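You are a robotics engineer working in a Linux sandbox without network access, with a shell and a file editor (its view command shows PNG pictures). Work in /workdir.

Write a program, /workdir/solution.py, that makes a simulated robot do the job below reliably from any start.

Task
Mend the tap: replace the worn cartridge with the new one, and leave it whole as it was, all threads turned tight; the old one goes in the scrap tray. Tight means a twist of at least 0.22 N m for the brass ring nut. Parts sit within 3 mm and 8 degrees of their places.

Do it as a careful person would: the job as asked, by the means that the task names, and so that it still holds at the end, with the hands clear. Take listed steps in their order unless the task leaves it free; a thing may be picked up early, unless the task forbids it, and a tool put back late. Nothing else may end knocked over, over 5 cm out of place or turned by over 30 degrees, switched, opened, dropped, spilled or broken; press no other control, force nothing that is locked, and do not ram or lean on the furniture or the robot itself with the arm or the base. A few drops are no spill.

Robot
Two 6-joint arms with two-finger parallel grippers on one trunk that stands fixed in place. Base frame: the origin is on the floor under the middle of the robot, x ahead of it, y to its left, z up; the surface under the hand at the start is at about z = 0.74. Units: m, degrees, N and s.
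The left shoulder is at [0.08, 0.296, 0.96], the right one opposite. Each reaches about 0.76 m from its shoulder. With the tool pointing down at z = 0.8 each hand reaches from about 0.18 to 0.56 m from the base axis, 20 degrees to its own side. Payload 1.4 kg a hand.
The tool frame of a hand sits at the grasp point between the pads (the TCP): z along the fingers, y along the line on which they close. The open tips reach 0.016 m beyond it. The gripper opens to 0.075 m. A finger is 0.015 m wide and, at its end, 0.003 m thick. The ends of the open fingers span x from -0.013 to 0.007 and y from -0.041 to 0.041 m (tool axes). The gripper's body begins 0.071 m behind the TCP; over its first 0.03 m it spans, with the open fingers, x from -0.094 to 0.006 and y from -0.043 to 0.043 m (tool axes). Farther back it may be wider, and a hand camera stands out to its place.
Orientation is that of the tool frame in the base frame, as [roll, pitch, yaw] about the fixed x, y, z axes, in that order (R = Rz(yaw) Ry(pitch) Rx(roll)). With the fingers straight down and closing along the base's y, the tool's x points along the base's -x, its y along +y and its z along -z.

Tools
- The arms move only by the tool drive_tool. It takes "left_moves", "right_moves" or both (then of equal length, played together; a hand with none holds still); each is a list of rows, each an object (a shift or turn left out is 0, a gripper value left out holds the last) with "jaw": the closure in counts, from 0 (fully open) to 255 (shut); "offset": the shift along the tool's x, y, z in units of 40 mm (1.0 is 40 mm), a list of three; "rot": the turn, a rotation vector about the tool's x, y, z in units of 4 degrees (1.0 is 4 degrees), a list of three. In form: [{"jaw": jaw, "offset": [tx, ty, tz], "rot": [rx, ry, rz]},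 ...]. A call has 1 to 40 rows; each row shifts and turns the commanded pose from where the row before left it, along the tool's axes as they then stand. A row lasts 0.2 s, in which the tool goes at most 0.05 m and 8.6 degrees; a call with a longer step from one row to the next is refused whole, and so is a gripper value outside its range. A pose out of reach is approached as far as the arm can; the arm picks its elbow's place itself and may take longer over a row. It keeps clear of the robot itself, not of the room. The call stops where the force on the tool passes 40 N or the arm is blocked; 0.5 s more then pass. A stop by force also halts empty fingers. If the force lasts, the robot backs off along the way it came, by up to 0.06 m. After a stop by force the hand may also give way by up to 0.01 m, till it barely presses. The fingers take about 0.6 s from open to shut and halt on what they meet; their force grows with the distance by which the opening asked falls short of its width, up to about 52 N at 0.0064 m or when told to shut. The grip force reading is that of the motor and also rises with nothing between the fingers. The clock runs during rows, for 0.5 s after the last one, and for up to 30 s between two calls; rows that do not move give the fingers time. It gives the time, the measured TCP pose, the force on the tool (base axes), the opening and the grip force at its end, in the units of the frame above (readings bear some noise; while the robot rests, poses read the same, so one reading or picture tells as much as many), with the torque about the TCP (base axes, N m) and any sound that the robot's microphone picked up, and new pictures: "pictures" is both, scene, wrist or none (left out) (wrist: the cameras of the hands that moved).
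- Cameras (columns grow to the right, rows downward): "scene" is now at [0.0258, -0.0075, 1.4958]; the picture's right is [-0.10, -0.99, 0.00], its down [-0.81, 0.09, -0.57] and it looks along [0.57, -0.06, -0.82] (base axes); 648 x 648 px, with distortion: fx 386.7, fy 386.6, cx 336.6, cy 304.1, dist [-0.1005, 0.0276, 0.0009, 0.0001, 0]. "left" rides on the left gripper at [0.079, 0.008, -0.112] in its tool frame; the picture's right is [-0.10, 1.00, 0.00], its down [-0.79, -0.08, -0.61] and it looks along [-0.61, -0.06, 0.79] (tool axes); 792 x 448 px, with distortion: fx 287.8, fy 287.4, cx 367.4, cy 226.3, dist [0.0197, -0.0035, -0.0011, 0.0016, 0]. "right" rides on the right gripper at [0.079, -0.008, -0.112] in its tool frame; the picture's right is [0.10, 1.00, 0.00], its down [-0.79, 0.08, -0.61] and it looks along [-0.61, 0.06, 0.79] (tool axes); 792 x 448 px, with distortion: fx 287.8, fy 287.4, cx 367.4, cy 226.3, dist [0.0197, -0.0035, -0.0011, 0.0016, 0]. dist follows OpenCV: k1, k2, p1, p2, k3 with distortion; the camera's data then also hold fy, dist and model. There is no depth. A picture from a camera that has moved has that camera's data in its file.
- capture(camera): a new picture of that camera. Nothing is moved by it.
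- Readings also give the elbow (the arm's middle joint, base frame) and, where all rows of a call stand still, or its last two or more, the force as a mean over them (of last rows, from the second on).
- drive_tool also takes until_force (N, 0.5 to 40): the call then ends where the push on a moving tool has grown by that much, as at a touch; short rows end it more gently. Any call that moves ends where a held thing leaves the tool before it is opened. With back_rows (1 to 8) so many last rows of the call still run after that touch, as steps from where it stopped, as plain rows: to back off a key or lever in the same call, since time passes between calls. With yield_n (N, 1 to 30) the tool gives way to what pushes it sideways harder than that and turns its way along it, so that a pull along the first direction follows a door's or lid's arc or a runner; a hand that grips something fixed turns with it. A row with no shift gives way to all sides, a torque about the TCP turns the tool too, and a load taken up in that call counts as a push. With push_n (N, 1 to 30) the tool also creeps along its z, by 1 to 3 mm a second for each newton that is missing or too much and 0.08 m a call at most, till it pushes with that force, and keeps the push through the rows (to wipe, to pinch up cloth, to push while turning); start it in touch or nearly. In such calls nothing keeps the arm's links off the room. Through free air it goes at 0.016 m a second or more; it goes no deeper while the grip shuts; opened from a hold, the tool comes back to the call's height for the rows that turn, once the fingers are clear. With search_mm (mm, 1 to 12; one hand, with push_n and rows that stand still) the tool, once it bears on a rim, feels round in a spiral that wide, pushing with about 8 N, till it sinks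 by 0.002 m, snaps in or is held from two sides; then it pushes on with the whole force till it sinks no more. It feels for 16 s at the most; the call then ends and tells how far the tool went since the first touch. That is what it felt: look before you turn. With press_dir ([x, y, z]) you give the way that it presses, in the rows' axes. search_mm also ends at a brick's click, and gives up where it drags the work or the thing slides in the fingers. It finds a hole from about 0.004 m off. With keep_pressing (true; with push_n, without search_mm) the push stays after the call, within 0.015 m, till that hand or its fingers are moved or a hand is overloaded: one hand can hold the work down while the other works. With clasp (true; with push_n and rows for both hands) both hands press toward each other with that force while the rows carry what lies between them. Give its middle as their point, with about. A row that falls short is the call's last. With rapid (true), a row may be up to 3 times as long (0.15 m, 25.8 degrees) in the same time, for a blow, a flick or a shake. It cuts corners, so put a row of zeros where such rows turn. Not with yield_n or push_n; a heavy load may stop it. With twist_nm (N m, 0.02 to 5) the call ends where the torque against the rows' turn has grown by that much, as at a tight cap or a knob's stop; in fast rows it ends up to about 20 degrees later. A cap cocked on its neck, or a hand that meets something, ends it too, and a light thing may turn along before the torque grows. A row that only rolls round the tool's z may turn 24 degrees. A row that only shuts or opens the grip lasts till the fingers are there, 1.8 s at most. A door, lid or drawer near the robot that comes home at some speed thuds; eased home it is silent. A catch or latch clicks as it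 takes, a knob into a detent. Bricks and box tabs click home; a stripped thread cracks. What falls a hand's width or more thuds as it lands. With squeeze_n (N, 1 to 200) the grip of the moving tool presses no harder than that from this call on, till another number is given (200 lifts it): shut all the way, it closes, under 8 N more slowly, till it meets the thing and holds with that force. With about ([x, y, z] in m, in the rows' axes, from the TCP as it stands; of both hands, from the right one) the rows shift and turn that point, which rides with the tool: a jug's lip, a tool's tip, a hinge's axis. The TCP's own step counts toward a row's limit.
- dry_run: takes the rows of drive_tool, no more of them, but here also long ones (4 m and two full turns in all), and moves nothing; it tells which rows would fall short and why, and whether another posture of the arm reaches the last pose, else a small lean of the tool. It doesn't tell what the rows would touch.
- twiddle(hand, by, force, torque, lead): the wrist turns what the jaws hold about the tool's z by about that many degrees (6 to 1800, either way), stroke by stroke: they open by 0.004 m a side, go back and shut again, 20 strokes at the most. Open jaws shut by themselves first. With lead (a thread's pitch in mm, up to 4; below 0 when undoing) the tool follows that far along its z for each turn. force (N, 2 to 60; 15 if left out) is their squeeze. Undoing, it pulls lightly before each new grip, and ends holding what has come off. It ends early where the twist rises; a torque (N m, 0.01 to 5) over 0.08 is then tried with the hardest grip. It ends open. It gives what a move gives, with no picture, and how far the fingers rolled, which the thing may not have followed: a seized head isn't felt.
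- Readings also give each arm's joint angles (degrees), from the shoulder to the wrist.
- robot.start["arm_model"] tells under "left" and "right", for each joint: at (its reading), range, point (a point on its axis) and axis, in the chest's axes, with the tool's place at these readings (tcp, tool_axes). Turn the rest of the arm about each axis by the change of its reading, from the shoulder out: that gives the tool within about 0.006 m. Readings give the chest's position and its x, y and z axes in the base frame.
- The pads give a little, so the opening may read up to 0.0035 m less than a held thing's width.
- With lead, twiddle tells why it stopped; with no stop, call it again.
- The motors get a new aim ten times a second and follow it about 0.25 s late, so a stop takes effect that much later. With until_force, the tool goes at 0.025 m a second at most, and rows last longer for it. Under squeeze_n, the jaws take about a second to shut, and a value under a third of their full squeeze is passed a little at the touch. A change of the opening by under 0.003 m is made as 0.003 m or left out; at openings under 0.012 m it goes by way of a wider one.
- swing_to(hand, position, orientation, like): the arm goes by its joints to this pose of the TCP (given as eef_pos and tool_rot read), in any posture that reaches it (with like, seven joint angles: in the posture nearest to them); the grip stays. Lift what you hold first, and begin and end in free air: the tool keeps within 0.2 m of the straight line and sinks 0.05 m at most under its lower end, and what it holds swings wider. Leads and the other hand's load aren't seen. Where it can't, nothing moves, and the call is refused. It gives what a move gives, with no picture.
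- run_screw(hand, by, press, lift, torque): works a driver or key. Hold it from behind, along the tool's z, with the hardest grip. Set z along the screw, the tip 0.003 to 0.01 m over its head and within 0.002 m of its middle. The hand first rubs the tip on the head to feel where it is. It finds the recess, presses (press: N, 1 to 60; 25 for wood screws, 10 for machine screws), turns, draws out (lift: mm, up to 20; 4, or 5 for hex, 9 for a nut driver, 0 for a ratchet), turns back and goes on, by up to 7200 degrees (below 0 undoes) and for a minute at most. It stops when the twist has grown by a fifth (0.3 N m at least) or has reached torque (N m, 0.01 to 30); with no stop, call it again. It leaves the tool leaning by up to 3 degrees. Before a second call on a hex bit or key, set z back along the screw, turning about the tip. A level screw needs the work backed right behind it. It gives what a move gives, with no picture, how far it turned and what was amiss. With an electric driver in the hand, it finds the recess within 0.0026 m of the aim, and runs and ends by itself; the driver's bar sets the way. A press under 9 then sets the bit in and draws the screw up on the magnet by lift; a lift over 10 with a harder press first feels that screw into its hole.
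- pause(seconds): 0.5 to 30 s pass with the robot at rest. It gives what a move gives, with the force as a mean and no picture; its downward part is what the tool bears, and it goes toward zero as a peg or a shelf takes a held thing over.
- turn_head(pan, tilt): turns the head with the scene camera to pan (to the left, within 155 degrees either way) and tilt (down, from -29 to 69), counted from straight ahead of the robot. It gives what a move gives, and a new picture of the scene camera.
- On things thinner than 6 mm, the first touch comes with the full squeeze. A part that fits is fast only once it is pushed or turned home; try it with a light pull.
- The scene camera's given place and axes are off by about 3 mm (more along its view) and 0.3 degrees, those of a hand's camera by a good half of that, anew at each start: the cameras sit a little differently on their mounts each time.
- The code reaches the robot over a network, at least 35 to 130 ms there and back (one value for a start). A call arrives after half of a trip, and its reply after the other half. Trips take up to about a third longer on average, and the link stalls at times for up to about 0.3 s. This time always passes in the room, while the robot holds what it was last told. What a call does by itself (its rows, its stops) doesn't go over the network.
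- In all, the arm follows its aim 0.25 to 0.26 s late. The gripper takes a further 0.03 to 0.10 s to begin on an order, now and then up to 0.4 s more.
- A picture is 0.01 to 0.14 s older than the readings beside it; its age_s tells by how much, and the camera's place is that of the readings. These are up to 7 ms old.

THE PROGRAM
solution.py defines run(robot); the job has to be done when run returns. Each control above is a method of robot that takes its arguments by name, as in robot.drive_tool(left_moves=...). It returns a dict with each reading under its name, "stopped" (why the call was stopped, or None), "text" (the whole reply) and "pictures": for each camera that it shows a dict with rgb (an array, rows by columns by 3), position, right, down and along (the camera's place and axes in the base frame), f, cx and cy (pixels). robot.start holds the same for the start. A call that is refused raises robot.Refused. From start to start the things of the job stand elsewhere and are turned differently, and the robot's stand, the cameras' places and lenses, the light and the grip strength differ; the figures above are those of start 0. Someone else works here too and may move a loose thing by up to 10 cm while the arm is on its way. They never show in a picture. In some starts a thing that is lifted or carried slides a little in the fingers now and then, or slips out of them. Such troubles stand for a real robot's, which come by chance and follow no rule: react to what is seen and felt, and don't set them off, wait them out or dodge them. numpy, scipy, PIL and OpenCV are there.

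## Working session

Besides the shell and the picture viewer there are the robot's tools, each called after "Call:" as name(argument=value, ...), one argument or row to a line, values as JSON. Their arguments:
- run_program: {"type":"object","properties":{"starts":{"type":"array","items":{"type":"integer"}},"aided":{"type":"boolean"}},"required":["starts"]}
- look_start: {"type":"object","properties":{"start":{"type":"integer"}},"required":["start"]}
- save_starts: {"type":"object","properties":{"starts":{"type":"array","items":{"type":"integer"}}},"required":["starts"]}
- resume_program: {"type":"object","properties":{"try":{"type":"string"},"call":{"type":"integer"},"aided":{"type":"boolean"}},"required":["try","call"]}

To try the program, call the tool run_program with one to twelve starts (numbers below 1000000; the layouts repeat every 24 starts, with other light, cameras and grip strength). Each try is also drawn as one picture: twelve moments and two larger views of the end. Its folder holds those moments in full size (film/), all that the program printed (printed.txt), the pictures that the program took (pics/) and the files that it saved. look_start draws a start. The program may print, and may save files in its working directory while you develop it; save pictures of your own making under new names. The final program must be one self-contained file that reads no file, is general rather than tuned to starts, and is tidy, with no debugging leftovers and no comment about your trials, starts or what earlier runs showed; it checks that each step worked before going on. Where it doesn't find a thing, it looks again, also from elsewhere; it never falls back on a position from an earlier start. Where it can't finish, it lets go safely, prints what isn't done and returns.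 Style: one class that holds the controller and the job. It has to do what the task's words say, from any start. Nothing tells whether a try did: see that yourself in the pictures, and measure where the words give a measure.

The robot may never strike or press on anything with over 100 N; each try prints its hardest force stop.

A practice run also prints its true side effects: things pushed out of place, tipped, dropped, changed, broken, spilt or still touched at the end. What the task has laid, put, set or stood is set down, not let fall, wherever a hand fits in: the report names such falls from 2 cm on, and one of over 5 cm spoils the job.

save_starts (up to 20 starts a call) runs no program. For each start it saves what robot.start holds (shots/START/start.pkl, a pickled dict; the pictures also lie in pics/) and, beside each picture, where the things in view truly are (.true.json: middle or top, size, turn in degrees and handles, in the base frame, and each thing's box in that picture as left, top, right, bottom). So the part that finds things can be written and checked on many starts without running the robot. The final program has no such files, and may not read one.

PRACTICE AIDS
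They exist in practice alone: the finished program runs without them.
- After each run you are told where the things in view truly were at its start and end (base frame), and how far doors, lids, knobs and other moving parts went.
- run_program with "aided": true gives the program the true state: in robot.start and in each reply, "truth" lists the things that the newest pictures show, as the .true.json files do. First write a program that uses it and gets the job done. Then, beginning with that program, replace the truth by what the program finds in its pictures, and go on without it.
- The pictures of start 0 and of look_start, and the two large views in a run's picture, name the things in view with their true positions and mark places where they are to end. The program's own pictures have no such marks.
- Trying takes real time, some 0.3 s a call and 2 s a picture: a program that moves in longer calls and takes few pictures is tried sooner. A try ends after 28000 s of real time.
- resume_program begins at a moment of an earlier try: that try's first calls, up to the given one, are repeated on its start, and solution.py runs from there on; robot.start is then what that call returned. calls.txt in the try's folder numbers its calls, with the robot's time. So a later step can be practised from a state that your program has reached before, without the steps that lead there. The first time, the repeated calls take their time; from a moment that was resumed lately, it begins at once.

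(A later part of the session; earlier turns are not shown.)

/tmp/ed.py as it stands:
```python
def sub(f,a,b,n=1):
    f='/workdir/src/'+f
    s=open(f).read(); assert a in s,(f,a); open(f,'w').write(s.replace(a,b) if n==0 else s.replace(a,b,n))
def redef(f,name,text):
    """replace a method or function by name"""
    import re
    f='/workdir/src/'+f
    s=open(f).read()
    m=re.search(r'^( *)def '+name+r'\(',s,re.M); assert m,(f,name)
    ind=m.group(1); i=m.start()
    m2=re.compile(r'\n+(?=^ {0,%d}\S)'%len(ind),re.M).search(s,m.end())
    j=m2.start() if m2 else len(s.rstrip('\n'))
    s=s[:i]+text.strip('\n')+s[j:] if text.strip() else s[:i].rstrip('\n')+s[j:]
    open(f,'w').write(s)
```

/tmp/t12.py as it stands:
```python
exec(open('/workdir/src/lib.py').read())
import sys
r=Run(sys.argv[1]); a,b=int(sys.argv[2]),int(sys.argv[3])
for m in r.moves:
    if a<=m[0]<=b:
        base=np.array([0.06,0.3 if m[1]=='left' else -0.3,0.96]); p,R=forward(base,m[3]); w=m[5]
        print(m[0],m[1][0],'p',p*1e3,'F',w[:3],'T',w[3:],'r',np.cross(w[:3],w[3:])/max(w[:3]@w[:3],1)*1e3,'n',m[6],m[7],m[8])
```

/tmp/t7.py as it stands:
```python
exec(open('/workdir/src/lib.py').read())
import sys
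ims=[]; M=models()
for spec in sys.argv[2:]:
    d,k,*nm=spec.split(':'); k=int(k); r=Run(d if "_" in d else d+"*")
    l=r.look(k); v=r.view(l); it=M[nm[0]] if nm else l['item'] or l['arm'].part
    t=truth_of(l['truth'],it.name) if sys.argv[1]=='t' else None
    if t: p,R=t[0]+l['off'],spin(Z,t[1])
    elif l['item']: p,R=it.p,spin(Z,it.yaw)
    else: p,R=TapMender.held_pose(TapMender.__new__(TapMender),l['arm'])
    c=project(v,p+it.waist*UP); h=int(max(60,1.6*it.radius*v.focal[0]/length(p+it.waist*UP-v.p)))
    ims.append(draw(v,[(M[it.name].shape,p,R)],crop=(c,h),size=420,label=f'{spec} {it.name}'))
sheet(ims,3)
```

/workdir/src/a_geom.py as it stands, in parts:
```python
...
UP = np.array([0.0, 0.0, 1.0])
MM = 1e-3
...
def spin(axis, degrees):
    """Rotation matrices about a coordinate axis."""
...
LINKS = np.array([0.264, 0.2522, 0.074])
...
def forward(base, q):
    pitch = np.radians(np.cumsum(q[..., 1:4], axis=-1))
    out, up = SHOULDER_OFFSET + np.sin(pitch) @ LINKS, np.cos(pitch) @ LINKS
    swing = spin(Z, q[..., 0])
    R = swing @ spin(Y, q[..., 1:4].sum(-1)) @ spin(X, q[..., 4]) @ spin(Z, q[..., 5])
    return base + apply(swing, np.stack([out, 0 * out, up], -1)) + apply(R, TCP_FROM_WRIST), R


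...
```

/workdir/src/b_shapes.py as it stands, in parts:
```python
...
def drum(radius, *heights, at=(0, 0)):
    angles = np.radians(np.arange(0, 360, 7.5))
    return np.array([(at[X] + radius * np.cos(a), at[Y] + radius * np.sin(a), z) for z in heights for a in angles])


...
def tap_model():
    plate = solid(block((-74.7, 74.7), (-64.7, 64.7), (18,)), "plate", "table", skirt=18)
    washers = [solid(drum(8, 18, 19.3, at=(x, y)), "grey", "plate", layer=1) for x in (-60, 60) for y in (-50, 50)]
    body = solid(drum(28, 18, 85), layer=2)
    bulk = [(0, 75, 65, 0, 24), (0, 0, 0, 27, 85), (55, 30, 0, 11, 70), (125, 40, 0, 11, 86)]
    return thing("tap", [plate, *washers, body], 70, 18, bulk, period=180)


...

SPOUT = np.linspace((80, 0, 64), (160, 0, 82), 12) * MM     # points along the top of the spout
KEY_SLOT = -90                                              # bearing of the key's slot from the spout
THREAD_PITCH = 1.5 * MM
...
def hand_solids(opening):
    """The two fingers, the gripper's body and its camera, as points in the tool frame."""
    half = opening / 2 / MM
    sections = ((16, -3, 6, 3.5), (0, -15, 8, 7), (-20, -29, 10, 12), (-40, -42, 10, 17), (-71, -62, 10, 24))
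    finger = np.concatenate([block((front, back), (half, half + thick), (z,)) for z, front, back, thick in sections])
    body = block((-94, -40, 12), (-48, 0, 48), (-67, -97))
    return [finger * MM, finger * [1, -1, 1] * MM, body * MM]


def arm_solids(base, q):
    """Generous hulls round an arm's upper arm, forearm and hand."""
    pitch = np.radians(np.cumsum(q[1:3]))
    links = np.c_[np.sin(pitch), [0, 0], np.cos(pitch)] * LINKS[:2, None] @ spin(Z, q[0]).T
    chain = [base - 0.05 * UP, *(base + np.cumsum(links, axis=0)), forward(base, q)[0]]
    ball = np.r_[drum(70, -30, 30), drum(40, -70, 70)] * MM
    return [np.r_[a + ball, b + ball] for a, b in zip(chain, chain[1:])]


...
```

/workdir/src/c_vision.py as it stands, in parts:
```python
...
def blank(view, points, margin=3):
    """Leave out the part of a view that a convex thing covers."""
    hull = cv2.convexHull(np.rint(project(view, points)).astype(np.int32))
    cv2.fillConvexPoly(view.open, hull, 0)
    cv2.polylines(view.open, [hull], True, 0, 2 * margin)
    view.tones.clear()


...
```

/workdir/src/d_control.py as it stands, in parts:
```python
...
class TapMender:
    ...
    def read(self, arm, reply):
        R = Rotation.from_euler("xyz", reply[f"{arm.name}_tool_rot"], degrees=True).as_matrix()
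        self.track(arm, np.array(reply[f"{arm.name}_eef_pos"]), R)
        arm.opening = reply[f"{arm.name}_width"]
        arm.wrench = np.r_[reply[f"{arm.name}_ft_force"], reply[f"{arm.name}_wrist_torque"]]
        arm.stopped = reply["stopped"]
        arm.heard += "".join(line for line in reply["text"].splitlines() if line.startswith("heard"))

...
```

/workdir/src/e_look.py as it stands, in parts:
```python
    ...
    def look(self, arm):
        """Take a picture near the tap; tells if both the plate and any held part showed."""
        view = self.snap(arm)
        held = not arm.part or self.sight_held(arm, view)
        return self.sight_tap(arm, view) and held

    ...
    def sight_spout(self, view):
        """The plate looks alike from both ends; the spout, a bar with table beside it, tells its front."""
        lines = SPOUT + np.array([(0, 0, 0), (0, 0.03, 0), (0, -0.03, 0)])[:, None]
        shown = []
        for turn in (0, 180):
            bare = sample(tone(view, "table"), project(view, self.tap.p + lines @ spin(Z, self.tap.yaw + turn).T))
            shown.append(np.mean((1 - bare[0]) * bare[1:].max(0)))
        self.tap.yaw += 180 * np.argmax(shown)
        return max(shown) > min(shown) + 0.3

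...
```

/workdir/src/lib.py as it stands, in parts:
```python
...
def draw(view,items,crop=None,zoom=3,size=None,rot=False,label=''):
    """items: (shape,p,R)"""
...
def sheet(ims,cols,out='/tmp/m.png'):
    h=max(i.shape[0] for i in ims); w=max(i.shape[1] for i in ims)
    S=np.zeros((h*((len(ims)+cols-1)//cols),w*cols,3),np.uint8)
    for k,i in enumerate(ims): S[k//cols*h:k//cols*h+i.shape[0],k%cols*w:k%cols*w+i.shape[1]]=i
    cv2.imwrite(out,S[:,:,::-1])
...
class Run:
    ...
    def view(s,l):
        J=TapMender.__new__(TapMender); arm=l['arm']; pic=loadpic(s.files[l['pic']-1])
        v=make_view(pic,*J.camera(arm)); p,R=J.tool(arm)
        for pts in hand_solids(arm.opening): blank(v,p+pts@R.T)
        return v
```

```bash
cd /workdir/src; ./lg 027_start2 "take_off(worn" 16 ; echo ...;  ./lg 027_start2 "put_on(new" 60 'sight_tap|rise'; python3 /tmp/t12.py 027_start2 285 292;  python3 /tmp/t12.py 027_start2 146 148; python3 /tmp/t12.py 027_start9 149 153
```

```text
> take_off(worn cartridge) #131 t200.8
  travel(left,0.058) #132 t204.9 l p[-0.2 1.6 124.8] h1 tl9.8,0.2 w58.2 F[-10.1 0. -2.3] Tz0.01
  sight_tap(left) pic 26 True [(97, 0.66)] x [-0.2 0.2 -1.3 -0. 0.1 0.2] p [-0.1 1.2 126.2]
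  settle(left,0.001) False #138 t209.6 l p[1.8 -1.2 105.6] h-0 tl10.1,-0.0 w58.2 F[7.2 -0.6 0.] Tz-0.04
  sight_tap(left) pic 27 True [(99, 0.66)] x [2. -0.8 0.9 -0. -0.4 -0.2] p [0.4 -0.6 105.]
  settle(left,0.001) True #140 t210.4 l p[1.8 -0.7 102.3] h-0 tl10.0,0.0 w58.2 F[1.6 -0.5 1.2] Tz-0.01
  sight_tap(left) pic 28 True [(98, 0.68)] x [-0.5 1.1 -0.1 0.1 0.1 0.1] p [2. -1.6 103.]
  settle(left,0.001) True #144 t212.8 l p[1.6 0.1 102.6] h0 tl9.9,-0.1 w58.2 F[-4.5 1.9 -0.5] Tz0.06
  sight_tap(left) pic 29 True [(100, 0.68)] x [-0.9 -0.8 -0.1 -0.1 0.1 -0.1] p [1.6 0.4 102.8]
  sight_tap(left) pic 30 True [(101, 0.67)] x [0.9 0.3 0.1 0. -0.1 0.1] p [0.5 -0. 102.6]
  height_over_seat(worn cartridge) -0.7 [(101, 0.67), (28, 0.51)] #148 t216.3 l p[0.5 -0. 102.6] h-0 tl9.7,0.1 w58.0 F[0.9 1.2 0.7] Tz0.01
PRINT Setback while taking the worn cartridge off: the fingers missed the worn cartridge
> recover() #148 t216.3
  rise(left,0.17) #150 t218.5 l p[-0.6 0.2 170.5] h-0 tl9.8,0.1 w58.0 F[-12.1 0.6 -2.6] Tz-0.01
  rise(right,0.17) #151 t219.3 r p[-509.5 -870.6 263.] h-96 tl10.2,-0.3 w75.0 F[0.8 -0.6 -0.5] Tz-0.05
> take_off(worn cartridge) #151 t219.3
...
> put_on(new cartridge) #206 t286.9
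  travel(right) #207 t291.7 r p[-512.7 -868.3 264.6] h-96 tl11.1,-1.3 w57.9 F[0.7 -1.1 1.4] Tz-0.03
  > pick(left,new cartridge) #207 t291.7
    travel(left,0.058) #208 t299.4 l p[-98.2 -407.6 107.7] h-30 tl24.5,0.3 w58.0 F[0.8 -0.7 0.4] Tz-0.06
    > find(left,new cartridge) #208 t299.4
      sight_thing(new cartridge,0.13,left) pic 43 True [(70, 0.92)] [-88.5 -409.3 0.] 148 ERR [0.6 -2.8 0.] yaw 0.3 tilt 0.0/0
    settle(left,0.003) True #210 t300.5 l p[-84.9 -410.9 90.6] h-30 tl25.2,-0.2 w58.0 F[-6.9 6.9 0.7] Tz0.02
    sight_thing(new cartridge,0,left) pic 44 True [(80, 0.9)] [-89.9 -408.9 0.] 148 ERR [-0.7 -2.4 0.] yaw 0.1 tilt 0.0/0
    settle(left,0.0015) True #214 t303.2 l p[-88.8 -408.7 37.9] h-30 tl25.1,0.2 w58.0 F[2.1 -2. -1.6] Tz-0.07
    sight_thing(new cartridge,0,left) pic 45 True [(94, 0.9)] [-89. -408. 0.] 148 ERR [0.2 -1.4 0.] yaw -0.0 tilt 0.0/0
    settle(left) False #220 t307.1 l p[-90. -408.6 35.4] h-30 tl24.7,0.3 w58.0 F[6.6 -6.8 -1.5] Tz-0.03
    grasp(left,new cartridge) #221 t308.8 l p[-89.8 -409.2 37.1] h-30 tl25.0,0.1 w34.0 F[5.3 -6.4 -0.2] Tz-0.04
    sight_held(left) pic 46 True [(70, 0.77)] hold [15.7 0. 32.2] x [-0.6 0.4 1.2 -0.1 1.3 0.3] ERR [-1.8 -0.6 1.5] yaw 0.2 tilt 1.2/0
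  > offer(new cartridge,0.073) #223 t310.3
    travel(left,None) #224 t314.6 l p[0.9 -1.6 143.4] h1 tl26.3,0.2 w34.0 F[-0.7 -0.9 0.5] Tz0.02
    sight_held(left) pic 47 True [(50, 0.55)] hold [16.3 0.3 30.2] x [-2.1 0.2 2.7 -0.2 0.5 -0.2] ERR [2.5 0.7 0.4] yaw -0.3 tilt 0.8/2
     held at [-2. -1.2 110.1] ERR [1. 0.8 1.1] yaw -0.3 tilt 0.5/2
    settle(left,0.002) True #226 t315.4 l p[-0. -0.2 127.2] h2 tl25.0,0.2 w34.0 F[-1.5 -0.8 0.2] Tz-0.04
    > align() #226 t315.4
      settle(left,0.0007) False #230 t318.5 l p[0.6 -1.1 123.] h1 tl25.3,0.4 w34.0 F[-3.1 0.3 -1.3] Tz-0.06
      sight_held(left) pic 48 True [(54, 0.58)] hold [16.8 0.3 29.3] x [-2.9 0.3 3.5 -0.1 0.6 -0.7] ERR [1. 1.2 1.6] yaw -1.2 tilt 0.5/1
       held at [-3.6 -1.4 88.9] ERR [-0.6 0.6 0.9] yaw -1.3 tilt 0.6/1
      settle(left,0.0007) False #235 t321.6 l p[3.3 -2.1 124.1] h2 tl25.6,0.0 w34.0 F[-5.7 -0.4 -1.5] Tz-0.04
      sight_held(left) pic 49 True [(54, 0.59)] hold [16.7 0.4 28.7] x [-3.1 0.3 3.9 -0.1 0.5 -0.6] ERR [-0.8 0.1 1.2] yaw -0.6 tilt 0.2/1
       held at [0.5 -1.8 91.7] ERR [-0.5 0.2 1.7] yaw -0.6 tilt 0.2/1
      settle(left,0.0007) True #239 t324.0 l p[3.1 -0.3 122.9] h2 tl25.6,0.3 w34.0 F[-2.5 0.2 -0.4] Tz-0.01
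      sight_held(left) pic 50 True [(53, 0.58)] hold [16.7 0.4 28.5] x [-3.1 0.3 4.1 0.1 0.4 -0.8] ERR [-0.6 1.1 1.4] yaw -0.9 tilt 0.3/1
       held at [0.5 -0. 90.5] ERR [-0.5 1. 1.5] yaw -0.9 tilt 0.3/1
    sink(left) True #246 t328.8 l p[2.8 0.4 106.8] h2 tl25.4,-0.0 w34.0 F[3.2 -0.3 0.3] Tz-0.02
  sink(left) False #251 t332.5 l p[2.9 -0.3 103.3] h2 tl25.6,-0.2 w34.0 F[-3.6 -0.3 6.] Tz0.05
  push(left,10) #252 t333.7 l p[1.7 0.2 101.2] h2 tl25.2,-0.0 w33.8 F[2.6 0.1 7.4] Tz-0.07
  push(left,15) #253 t334.9 l p[1. -0.2 99.9] h2 tl25.0,-0.1 w33.6 F[-1.6 0.5 13.1] Tz0.04
  push(left,19) #254 t336.0 l p[-0.5 0. 98.8] h2 tl24.4,-0.1 w33.6 F[-3.4 1.2 16.1] Tz-0.03
  push(left,23) #255 t337.2 l p[-2.7 -0.2 96.8] h2 tl24.0,-0.1 w33.6 F[0.4 0.3 19.9] Tz0.01
  push(left,27) #256 t338.3 l p[-3.7 -0.3 94.9] h2 tl23.7,-0.1 w33.6 F[-0.9 0.3 24.9] Tz0.05
  release(left,tap) #258 t340.4 l p[1.5 -0.5 101.] h2 tl24.8,-0.2 w57.6 F[-2.7 -0.7 0.3] Tz0.06
  height_over_seat(new cartridge) 3.3 [(78, 0.73), (31, 0.46)] #259 t340.4 l p[0.7 -0.1 101.] h2 tl24.8,-0.1 w57.6 F[-2.7 -0.7 0.3] Tz0.06
  > press_on_top(new cartridge) #259 t340.4
    settle(left,0.001) False #266 t347.1 l p[-1.9 0.1 145.1] h0 tl10.3,-0.0 w21.0 F[-2.9 0.6 2.3] Tz-0.05
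    settle(left,0.001) False #272 t350.9 l p[-0.9 -0.7 143.2] h-0 tl10.1,-0.3 w20.8 F[6.5 -0.7 3.8] Tz0.02
    settle(left,0.001) True #275 t352.6 l p[-0.4 0.1 142.9] h-0 tl10.2,-0.1 w20.8 F[5. 0.2 6.7] Tz0.06
    sink(left) False #278 t354.2 l p[-0.2 0. 142.9] h-0 tl10.8,-0.0 w20.8 F[2.6 0.1 8.9] Tz0.04
    push(left,10) #279 t355.3 l p[-1.2 0. 142.] h-0 tl11.0,0.0 w20.8 F[5.8 0.1 13.9] Tz0.07
    push(left,15) #280 t356.5 l p[-2.3 0.1 140.7] h-0 tl11.2,0.0 w20.8 F[5. 0.7 19.5] Tz0.02
    push(left,19) #281 t357.6 l p[-4.6 0.1 138.8] h-0 tl11.5,0.0 w20.8 F[4.5 0.4 21.1] Tz0.05
    push(left,23) #282 t358.8 l p[-6. 0.2 138.1] h-0 tl12.2,0.1 w20.8 F[3.8 0.4 26.7] Tz-0.01
    !! 283 ['stopped in row 3 (left hand): the force on the tool passed its limit at 80 N (the readings are from after the stop); the commanded pose is now the mea']
    push(left,27) #283 t360.2 l p[-2.2 0.1 135.3] h-0 tl14.2,0.0 w14.9 F[1.3 -0.4 1.4] Tz-0.04
  height_over_seat(new cartridge) inf [(115, 0.71), (0, 0.0)] #288 t371.2 l p[1.5 -0.1 91.1] h-1 tl9.7,-0.1 w19.5 F[-10.8 -0.3 8.9] Tz-0.05
  > take_off(new cartridge) #288 t371.2
    !! 289 ['stopped in row 8 (left hand): the force on the tool passed its limit at 40 N (the readings are from after the stop); the commanded pose is now the mea']
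PRINT Setback while fitting the new cartridge: the left arm was stopped on its way
> recover() #289 t373.5
> put_on(new cartridge) #292 t381.4
  height_over_seat(new cartridge) inf [(119, 0.72), (0, 0.0)] #293 t381.4 l p[-2. -0.1 96.7] h-1 tl10.2,-0.2 w27.8 F[-6.4 0.6 -28.9] Tz-0.02
  > press_on_top(new cartridge) #293 t381.4
    !! 294 ['stopped in row 2 (left hand): the force on the tool passed its limit at 40 N (the readings are from after the stop); the commanded pose is now the mea']
    settle(left,0.001) False #300 t388.5 l p[-1.7 -0.1 142.8] h0 tl10.0,-0.1 w15.1 F[1.9 -0.2 0.4] Tz-0.01
    settle(left,0.001) True #302 t389.3 l p[-0.9 0. 140.7] h-0 tl10.2,0.2 w15.1 F[6.5 0.8 2.5] Tz-0.01
    sink(left) True #309 t394.2 l p[-1.6 -1.1 120.2] h-0 tl10.1,0.1 w15.1 F[5. -0.4 1.7] Tz0.01
285 l p [542.9 299.9 826.1] F [-13.5   0.5  26. ] T [-0.28 -0.49 -0.06] r [14.8  -9.42  7.87] n 1 False None
286 l p [542.6 299.8 829. ] F [-10.   -0.9   8.2] T [ 0.08 -0.13  0.03] r [6.18 5.69 8.16] n 3 False None
287 l p [541.8 300.  829.7] F [-10.8  -0.3   8.9] T [-0.04 -0.22 -0.05] r [10.07 -4.57 12.06] n 0 False None
289 l p [538.1 299.6 835. ] F [-9.6  0.6  0. ] T [-0.04 -0.19  0.  ] r [ 0.    0.   19.97] n 15 True None
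290 l p [537.3 300.1 835.6] F [-4.7 -0.2 -3.2] T [ 0.05 -0.07  0.01] r [-6.98 -3.49 10.47] n 0 False None
291 l p [536.9 299.4 840. ] F [ -6.4   0.6 -28.9] T [ 0.13  0.05 -0.02] r [ 1.63 -4.43 -0.45] n 5 False None
292 r p [  33.8 -566.8 1000.7] F [-1.   0.7  0. ] T [ 0.    0.01 -0.04] r [-18.79 -26.85  -6.71] n 0 False None
146 l p [540.1 297.6 841. ] F [4.4 0.2 1.6] T [-0.09  0.08  0.06] r [ -5.28 -18.58  16.85] n 0 False None
147 l p [540.2 298.2 840.8] F [0.9 1.2 0.7] T [ 0.02 -0.02  0.01] r [  9.49   1.82 -15.33] n 0 False None
149 r p [ 526.1 -238.2  840.9] F [10.2  1.2  0.5] T [ 0.    0.05 -0.07] r [-1.03  6.75  4.82] n 1 False None
151 r p [ 524.7 -236.6  839.4] F [ 7.5 -0.4  1.3] T [ 0.15  0.08 -0.05] r [-1.45  9.81 11.36] n 0 False None
152 r p [ 522.5 -237.   839.7] F [-0.7  0.3 -1.8] T [ 0.03  0.01 -0.03] r [  2.36 -19.63  -4.19] n 0 False None
```

```bash
cd /workdir/src; ./lg 027_start7 "put_on(new" 40 'sight_tap|rise|> find'; echo; ./lg 027_start17 "put_on(new" 60 'sight_tap|rise|> find|settle'
```

```text
> put_on(new cartridge) #190 t277.1
  travel(right) #191 t282.1 r p[-481. -906.9 252.4] h-95 tl8.1,-2.6 w57.7 F[0.9 1. 0.3] Tz-0.02
  > pick(left,new cartridge) #191 t282.1
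    travel(left,0.058) #192 t288.3 l p[38. -154.1 112.9] h-10 tl4.6,0.0 w58.3 F[-5.7 2.8 -0.5] Tz0.00
      sight_thing(new cartridge,0.13,left) pic 39 False [(25, 0.54)]
      travel(left) #194 t291.7 l p[4. -160.9 170.3] h-10 tl5.7,0.5 w58.3 F[1.8 -0.1 0.3] Tz-0.04
      sight_thing(new cartridge,0.22,left) pic 40 False [(14, 0.4)]
      travel(left) #196 t294.3 l p[17.4 -178.3 164.7] h40 tl5.2,1.2 w58.3 F[-3.7 0.8 -0.6] Tz-0.01
      sight_thing(new cartridge,0.22,left) pic 41 True [(24, 0.65)] [41. -154.5 0.] 0 ERR [2.8 -0.9 0.] yaw -37.0 tilt 0.0/0
    travel(left,0.058) #198 t298.0 l p[44.7 -151.6 115.8] h-10 tl6.0,-0.0 w58.3 F[0.4 -0.4 2.] Tz0.03
      sight_thing(new cartridge,0.13,left) pic 42 False [(24, 0.51)]
      travel(left) #200 t301.4 l p[3.4 -159.2 168.5] h-10 tl4.1,0.0 w58.3 F[0.3 -0.7 1.6] Tz0.02
      sight_thing(new cartridge,0.22,left) pic 43 False [(17, 0.5)]
      travel(left) #202 t304.0 l p[11.7 -192.4 161.2] h40 tl10.1,0.1 w58.3 F[6.2 -1.7 0.8] Tz-0.06
      sight_thing(new cartridge,0.22,left) pic 44 True [(25, 0.64)] [40.7 -153.8 0.] 0 ERR [2.5 -0.2 0.] yaw -37.0 tilt 0.0/0
    travel(left,0.058) #204 t307.8 l p[39.1 -151.3 109.7] h-10 tl4.1,0.1 w58.3 F[3.5 -0.9 0.3] Tz0.02
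      sight_thing(new cartridge,0.13,left) pic 45 False [(24, 0.51)]
      travel(left) #206 t311.2 l p[1.7 -160.7 167.3] h-10 tl4.3,-0.0 w58.3 F[-2.2 0.4 -0.2] Tz0.01
      sight_thing(new cartridge,0.22,left) pic 46 False [(16, 0.47)]
      travel(left) #208 t313.8 l p[13.2 -188.8 166.4] h40 tl10.5,-0.6 w58.3 F[3.3 -0.9 0.5] Tz-0.05
      sight_thing(new cartridge,0.22,left) pic 47 True [(23, 0.59)] [40.7 -153.8 0.] 0 ERR [2.5 -0.2 0.] yaw -37.0 tilt 0.0/0
    travel(left,0.058) #210 t317.5 l p[39.9 -150.5 115.7] h-10 tl5.0,0.0 w58.3 F[5.8 -1.7 1.5] Tz-0.03
      sight_thing(new cartridge,0.13,left) pic 48 False [(23, 0.51)]
      travel(left) #212 t320.7 l p[5.1 -160.4 167.5] h-10 tl5.0,0.1 w58.3 F[-0.2 1.2 0.4] Tz-0.02
      sight_thing(new cartridge,0.22,left) pic 49 False [(16, 0.47)]
      travel(left) #214 t323.3 l p[11.6 -191.3 165.6] h40 tl10.6,-0.3 w58.3 F[9.9 -2.8 1.2] Tz-0.03
      sight_thing(new cartridge,0.22,left) pic 50 True [(23, 0.59)] [41.2 -154.1 0.] 0 ERR [3. -0.5 0.] yaw -37.0 tilt 0.0/0
  > pick(left,new cartridge) #215 t323.3
    travel(left,0.058) #216 t327.1 l p[40.3 -153.4 113.1] h-10 tl5.0,0.0 w58.3 F[-2.2 -0.1 0.7] Tz0.05
      sight_thing(new cartridge,0.13,left) pic 51 False [(24, 0.53)]
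      travel(left) #218 t330.5 l p[2.5 -159.1 165.3] h-10 tl4.2,-0.4 w58.3 F[-5.9 3.1 0.4] Tz0.00
      sight_thing(new cartridge,0.22,left) pic 52 False [(18, 0.51)]
      travel(left) #220 t333.1 l p[13.8 -191.6 166.8] h40 tl10.3,-0.5 w58.3 F[0.9 -0.4 -0.5] Tz-0.03
      sight_thing(new cartridge,0.22,left) pic 53 True [(24, 0.62)] [41. -153.6 0.] 0 ERR [2.8 -0. 0.] yaw -37.0 tilt 0.0/0
    travel(left,0.058) #222 t336.9 l p[40.6 -151.2 112.1] h-10 tl4.3,-0.1 w58.3 F[2.4 0. 1.] Tz0.00
      sight_thing(new cartridge,0.13,left) pic 54 False [(21, 0.47)]
      travel(left) #224 t340.3 l p[5. -157.4 168.9] h-10 tl5.1,0.4 w58.3 F[-0.4 0. 1.9] Tz-0.03
      sight_thing(new cartridge,0.22,left) pic 55 False [(16, 0.46)]
      travel(left) #226 t342.9 l p[8.9 -191.4 161.9] h40 tl9.7,0.1 w58.3 F[5.3 -0.2 -0.4] Tz-0.01
      sight_thing(new cartridge,0.22,left) pic 56 True [(24, 0.62)] [40.4 -154. 0.] 0 ERR [2.2 -0.4 0.] yaw -37.0 tilt 0.0/0

> put_on(new cartridge) #195 t294.1
  travel(right) #196 t301.2 r p[-455. -813.2 291.8] h-94 tl7.2,-5.0 w58.1 F[0.2 -3.5 2.] Tz0.06
  > pick(left,new cartridge) #196 t301.2
    travel(left,0.058) #197 t307.6 l p[-32.4 -134.3 114.3] h0 tl35.0,-0.2 w58.1 F[0.5 0. 1.2] Tz-0.05
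      sight_thing(new cartridge,0.13,left) pic 38 True [(64, 0.9), (5, 0.1)] [-29.8 -135.6 0.] 0 ERR [1.9 -2. 0.] yaw -40.0 tilt 0.0/0
    sight_thing(new cartridge,0,left) pic 39 True [(66, 0.88)] [-29.6 -135.1 0.] 0 ERR [2.2 -1.5 0.] yaw -40.0 tilt 0.0/0
    sight_thing(new cartridge,0,left) pic 40 True [(48, 0.57)] [-29.2 -136.3 0.] 0 ERR [2.5 -2.6 0.] yaw -40.0 tilt 0.0/0
    grasp(left,new cartridge) #212 t320.0 l p[-29.4 -140.1 39.1] h-1 tl34.4,-1.0 w33.7 F[-4.2 1.1 -0.6] Tz-0.09
    sight_held(left) pic 41 False [(40, 0.57)] hold [22.5 0.2 30.7] x [-1.4 0.3 0.9 1.5 -0.1 -1.9] ERR [1.7 -1.1 2.] yaw -44.6 tilt 1.9/1
  > park(left,left,180) #214 t321.6
    travel(left) #215 t326.3 l p[-146.8 -40. 117.] h80 tl33.4,-5.3 w33.7 F[-0.5 -1. 0.8] Tz-0.02
    sight_held(left) pic 42 False [(46, 0.62)] hold [21.6 -0.1 33.6] x [0.3 1. -0.9 0.1 -0.4 0.6] ERR [3. -0.3 1.3] yaw -43.2 tilt 4.7/6
    is_bare(left) True #216 t326.3 l p[-146.2 -40.1 117.1] h81 tl33.4,-5.3 w33.7 F[-0.5 -1. 0.8] Tz-0.02
    > set_down(left,78.8) #216 t326.3
      sink(left) False #222 t332.4 l p[-155.1 -36.8 37.9] h77 tl34.2,-0.6 w33.7 F[0. -2.8 7.7] Tz0.06
      release(left,table) #224 t334.2 l p[-155.4 -36.4 38.3] h77 tl34.3,-0.6 w57.8 F[1.2 0.3 1.1] Tz-0.01
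  travel(right) #226 t337.0 r p[-456.6 -811.8 259.9] h-95 tl6.6,-1.8 w58.1 F[1. -3.3 1.4] Tz-0.04
  > pick(left,new cartridge) #226 t337.0
    travel(left,0.058) #227 t343.5 l p[-155.1 -35. 113.2] h-100 tl4.9,-0.2 w57.8 F[0. 0. 1.1] Tz-0.01
      sight_thing(new cartridge,0.13,left) pic 43 True [(40, 0.75)] [-152.5 -37.2 0.] -100 ERR [0.9 -1.3 0.] yaw 139.0 tilt 0.0/0
    travel(left,0.058) #229 t350.5 l p[-155.6 -34.8 110.1] h80 tl5.3,1.1 w57.8 F[-1. -0.1 0.9] Tz-0.05
      sight_thing(new cartridge,0.13,left) pic 44 True [(42, 0.91)] [-153.3 -37.1 0.] -10 ERR [0.2 -1.2 0.] yaw -131.0 tilt 0.0/0
  > pick(left,new cartridge) #230 t350.5
    travel(left,0.058) #231 t358.1 l p[-154.6 -39.3 109.9] h-120 tl5.3,-0.0 w57.8 F[0.1 0.3 1.1] Tz0.04
      sight_thing(new cartridge,0.13,left) pic 45 True [(32, 0.58)] [-152.5 -38.1 0.] 170 ERR [1. -2.2 0.] yaw 49.0 tilt 0.0/0
    travel(left,0.058) #233 t363.0 l p[-152.3 -36.6 109.6] h-20 tl4.8,0.4 w57.8 F[-3.6 1.2 -0.7] Tz-0.04
      sight_thing(new cartridge,0.13,left) pic 46 True [(44, 0.81)] [-153.5 -37. 0.] -30 ERR [-0.1 -1.1 0.] yaw -151.0 tilt 0.0/0
    travel(left,0.058) #235 t368.3 l p[-156.2 -37.1 112.5] h100 tl5.2,0.5 w57.8 F[-0.6 0. 1.2] Tz-0.03
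      sight_thing(new cartridge,0.13,left) pic 47 True [(43, 0.9)] [-152.7 -36.8 0.] -20 ERR [0.8 -1. 0.] yaw -141.0 tilt 0.0/0
    sight_thing(new cartridge,0,left) pic 48 True [(43, 0.7)] [-152.7 -36.8 0.] -20 ERR [0.8 -1. 0.] yaw -141.0 tilt 0.0/0
    sight_thing(new cartridge,0,left) pic 49 True [(60, 0.72)] [-152.8 -38.3 0.] -20 ERR [0.6 -2.4 0.] yaw -141.0 tilt 0.0/0
    grasp(left,new cartridge) #244 t375.9 l p[-153.1 -37.1 39.2] h90 tl5.1,-0.1 w34.0 F[-1.7 0.3 -0.1] Tz0.00
    sight_held(left) pic 50 False [(43, 0.68)] hold [3.3 0. 39.2] x [0. 1.4 -0.2 0.6 0.3 -2.6] ERR [1.1 -1. 0.3] yaw -143.6 tilt 0.8/0
  > park(left,left,180) #246 t377.5
    travel(left) #247 t383.6 l p[-154.7 -36.8 112.2] h-70 tl4.6,-0.6 w34.0 F[-2.3 2.4 -0.4] Tz0.04
    sight_held(left) pic 51 False [(42, 0.66)] hold [3.5 -0.1 38.7] x [0.3 -1.1 0.3 -0.2 -0.3 -1.7] ERR [0.6 -0.8 1.2] yaw -142.4 tilt 0.4/1
    is_bare(left) True #248 t383.6 l p[-154.5 -36.5 112.] h-70 tl4.5,-0.6 w34.0 F[-2.3 2.4 -0.4] Tz0.04
    > set_down(left,-182) #248 t383.6
      sink(left) False #253 t388.6 l p[-154.3 -35.1 39.] h-71 tl4.7,-0.2 w34.0 F[-0.8 0. 6.9] Tz-0.06
      release(left,table) #255 t390.5 l p[-154. -34.7 39.2] h-71 tl4.6,-0.1 w57.8 F[0. -0.2 -0.3] Tz0.01
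  > pick(left,new cartridge) #256 t392.2
    travel(left,0.058) #257 t395.6 l p[-152.5 -34.3 112.3] h0 tl5.3,0.2 w57.8 F[-1.3 -0.1 1.6] Tz-0.02
      sight_thing(new cartridge,0.13,left) pic 52 True [(44, 0.94)] [-154.2 -33.5 0.] 0 ERR [-0.4 -1.1 0.] yaw 39.0 tilt 0.0/0
  > pick(left,new cartridge) #258 t395.6
    travel(left,0.058) #259 t401.2 l p[-156.3 -33.3 112.] h-130 tl5.3,-0.5 w57.8 F[-1.4 0.3 2.] Tz0.02
      sight_thing(new cartridge,0.13,left) pic 53 True [(36, 0.73)] [-153.3 -35. 0.] -70 ERR [0.5 -2.6 0.] yaw -31.0 tilt 0.0/0
    travel(left,0.058) #261 t408.3 l p[-153.2 -33.8 110.9] h60 tl5.1,0.2 w57.8 F[-1.2 0.5 -1.3] Tz0.00
      sight_thing(new cartridge,0.13,left) pic 54 True [(42, 0.88)] [-153.5 -33.6 0.] -40 ERR [0.3 -1.2 0.] yaw -1.0 tilt 0.0/0
    sight_thing(new cartridge,0,left) pic 55 True [(50, 0.83)] [-152.8 -34.1 0.] 140 ERR [1. -1.7 0.] yaw 179.0 tilt 0.0/0
    sight_thing(new cartridge,0,left) pic 56 True [(57, 0.76)] [-153.3 -34.7 0.] 140 ERR [0.5 -2.4 0.] yaw 179.0 tilt 0.0/0
    grasp(left,new cartridge) #274 t419.9 l p[-154.2 -32.6 36.8] h90 tl5.1,0.3 w34.0 F[-1.3 -1.2 1.3] Tz-0.01
    sight_held(left) pic 57 False [(42, 0.69)] hold [4.3 -0.1 38.8] x [0.1 1.4 -2.2 0.2 0.1 0.9] ERR [-0.4 -1.2 -1.3] yaw -179.1 tilt 0.7/0
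  > park(left,left,180) #276 t421.6
    travel(left) #277 t423.2 l p[-152.5 -35.6 117.5] h100 tl4.6,-0.6 w34.0 F[1.4 0. -0.7] Tz-0.04
    sight_held(left) pic 58 False [(37, 0.61)] hold [4.1 -0.2 39.4] x [-0.1 1.6 -2.8 -0.1 0.1 1.] ERR [0.9 -0.5 -1.] yaw -179.2 tilt 1.0/1
    is_bare(left) True #278 t423.2 l p[-151.8 -36.2 117.6] h100 tl4.7,-0.7 w34.0 F[1.4 0. -0.7] Tz-0.04
    > set_down(left,151) #278 t423.2
      sink(left) False #286 t430.9 l p[-154.7 -34.8 36.6] h100 tl5.2,0.2 w34.0 F[1.2 1.6 12.] Tz0.04
      release(left,table) #288 t432.9 l p[-153.6 -35.1 36.8] h100 tl5.1,-0.0 w57.8 F[-0.7 -0.1 2.1] Tz-0.02
PRINT Setback while fitting the new cartridge: no grip suits the new cartridge
```

```bash
cd /workdir; python3 /tmp/t7.py t 027_start17:43 027_start17:45 027_start17:55 027_start17:56 027_start7:39 027_start7:41
```

```text
(no output)
```

View /tmp/m.png

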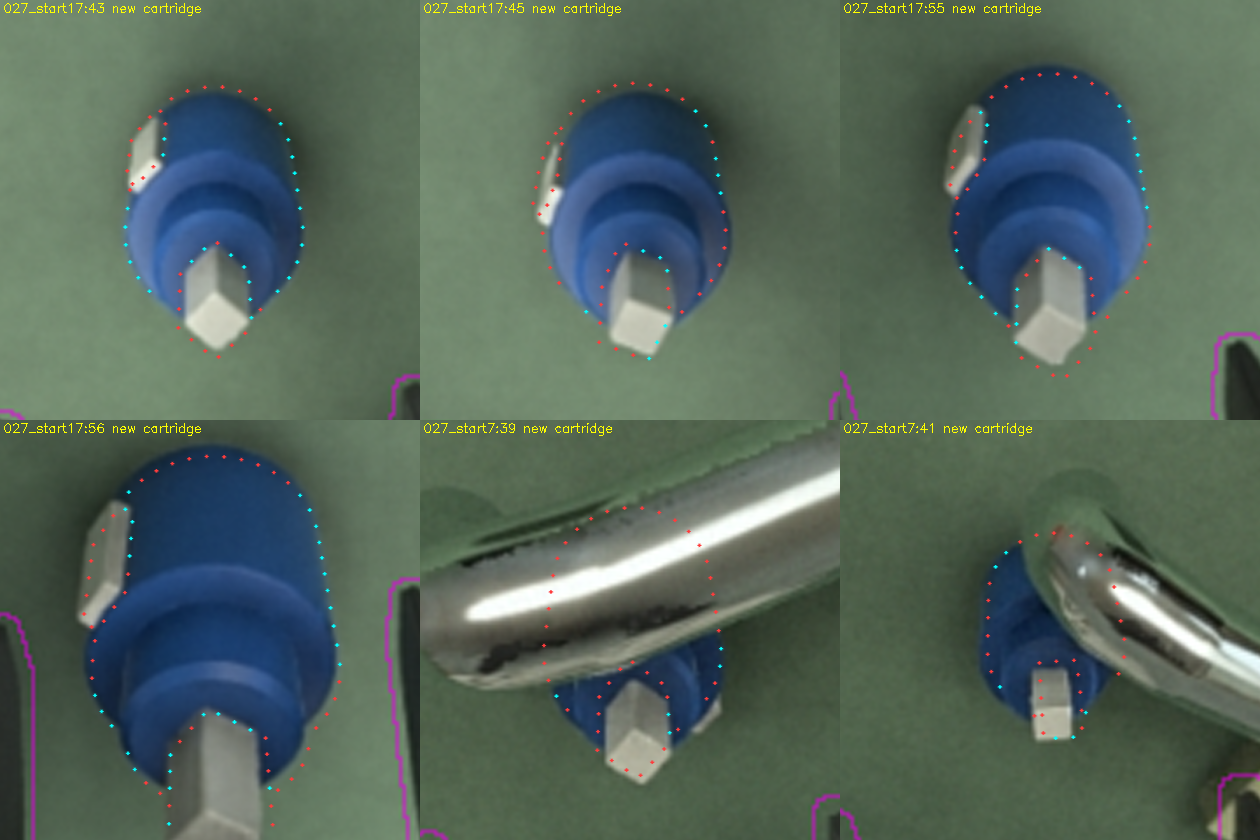

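```bash
cd /workdir; cp -r src /tmp/src_027; cat > /tmp/e1.py <<'E'
exec(open('/tmp/ed.py').read())
sub('b_shapes.py',"""    sections = ((16, -3, 6, 3.5), (0, -15, 8, 7), (-20, -29, 10, 12), (-40, -42, 10, 17), (-71, -62, 10, 24))
""","""    sections = ((16, -3, 6, 3.5), (0, -15, 8, 7), (-17, -30, 10, 11), (-28, -47, 10, 15), (-36, -62, 10, 19),
                (-42, -78, 10, 23), (-47, -94, 10, 26), (-71, -94, 10, 26))
""")
sub('b_shapes.py',"""    bulk = [(0, 75, 65, 0, 24), (0, 0, 0, 27, 85), (55, 30, 0, 11, 70), (125, 40, 0, 11, 86)]
""","""    spout = [(45, 17, 0, 11, 70), (80, 18, 0, 11, 79), (115, 17, 0, 11, 88), (152, 20, 0, 11, 93)]
    bulk = [(0, 75, 65, 0, 24), (0, 0, 0, 27, 85), *spout]
""")
sub('b_shapes.py',"""SPOUT = np.linspace((80, 0, 64), (160, 0, 82), 12) * MM     # points along the top of the spout
""","""SPOUT = np.array([(28, 0, 50), (150, 0, 80), (168, 0, 74), (172, 0, 56)]) * MM      # along its axis
""")
sub('b_shapes.py',"""def arm_solids(base, q):
    \"\"\"Generous hulls round an arm's upper arm, forearm and hand.\"\"\"
    pitch = np.radians(np.cumsum(q[1:3]))
    links = np.c_[np.sin(pitch), [0, 0], np.cos(pitch)] * LINKS[:2, None] @ spin(Z, q[0]).T
    chain = [base - 0.05 * UP, *(base + np.cumsum(links, axis=0)), forward(base, q)[0]]
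    ball = np.r_[drum(70, -30, 30), drum(40, -70, 70)] * MM
    return [np.r_[a + ball, b + ball] for a, b in zip(chain, chain[1:])]
""","""def tubes(chain, radius):
    \"\"\"Hulls round the stretches between these points.\"\"\"
    ball = np.r_[drum(1, -0.45, 0.45), drum(0.5, -1, 1)] * radius
    return [np.r_[a + ball, b + ball] for a, b in zip(chain, chain[1:])]


def arm_solids(base, q):
    \"\"\"Generous hulls round an arm's upper arm, forearm and hand.\"\"\"
    pitch = np.radians(np.cumsum(q[1:3]))
    links = np.c_[np.sin(pitch), [0, 0], np.cos(pitch)] * LINKS[:2, None] @ spin(Z, q[0]).T
    return tubes([base - 0.05 * UP, *(base + np.cumsum(links, axis=0)), forward(base, q)[0]], 0.07)
""")
sub('e_look.py',"""        lines = SPOUT + np.array([(0, 0, 0), (0, 0.03, 0), (0, -0.03, 0)])[:, None]
""","""        lines = np.linspace(*SPOUT[:2], 20)[8:] + np.array([(0, 0, 0), (0, 0.03, 0), (0, -0.03, 0)])[:, None]
""")
E
python3 /tmp/e1.py; cat > /tmp/t11.py <<'E'
exec(open('/workdir/src/lib.py').read())
import sys
ims=[]
for spec in sys.argv[1:]:
    d,k=spec.split(':'); k=int(k); r=Run(d)
    l=r.look(k); v=r.view(l); tap=l['tap']
    for t in tubes(tap.p+SPOUT@spin(Z,tap.yaw).T,0.011): blank(v,t,1)
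    ims.append(draw(v,[],rot=True,zoom=0.9))
sheet(ims,2)
E
python3 /tmp/t11.py 027_start9:43 027_start9:44 027_start7:39 027_start7:41 027_start9:35 027_start9:42
```

```text
(no output)
```

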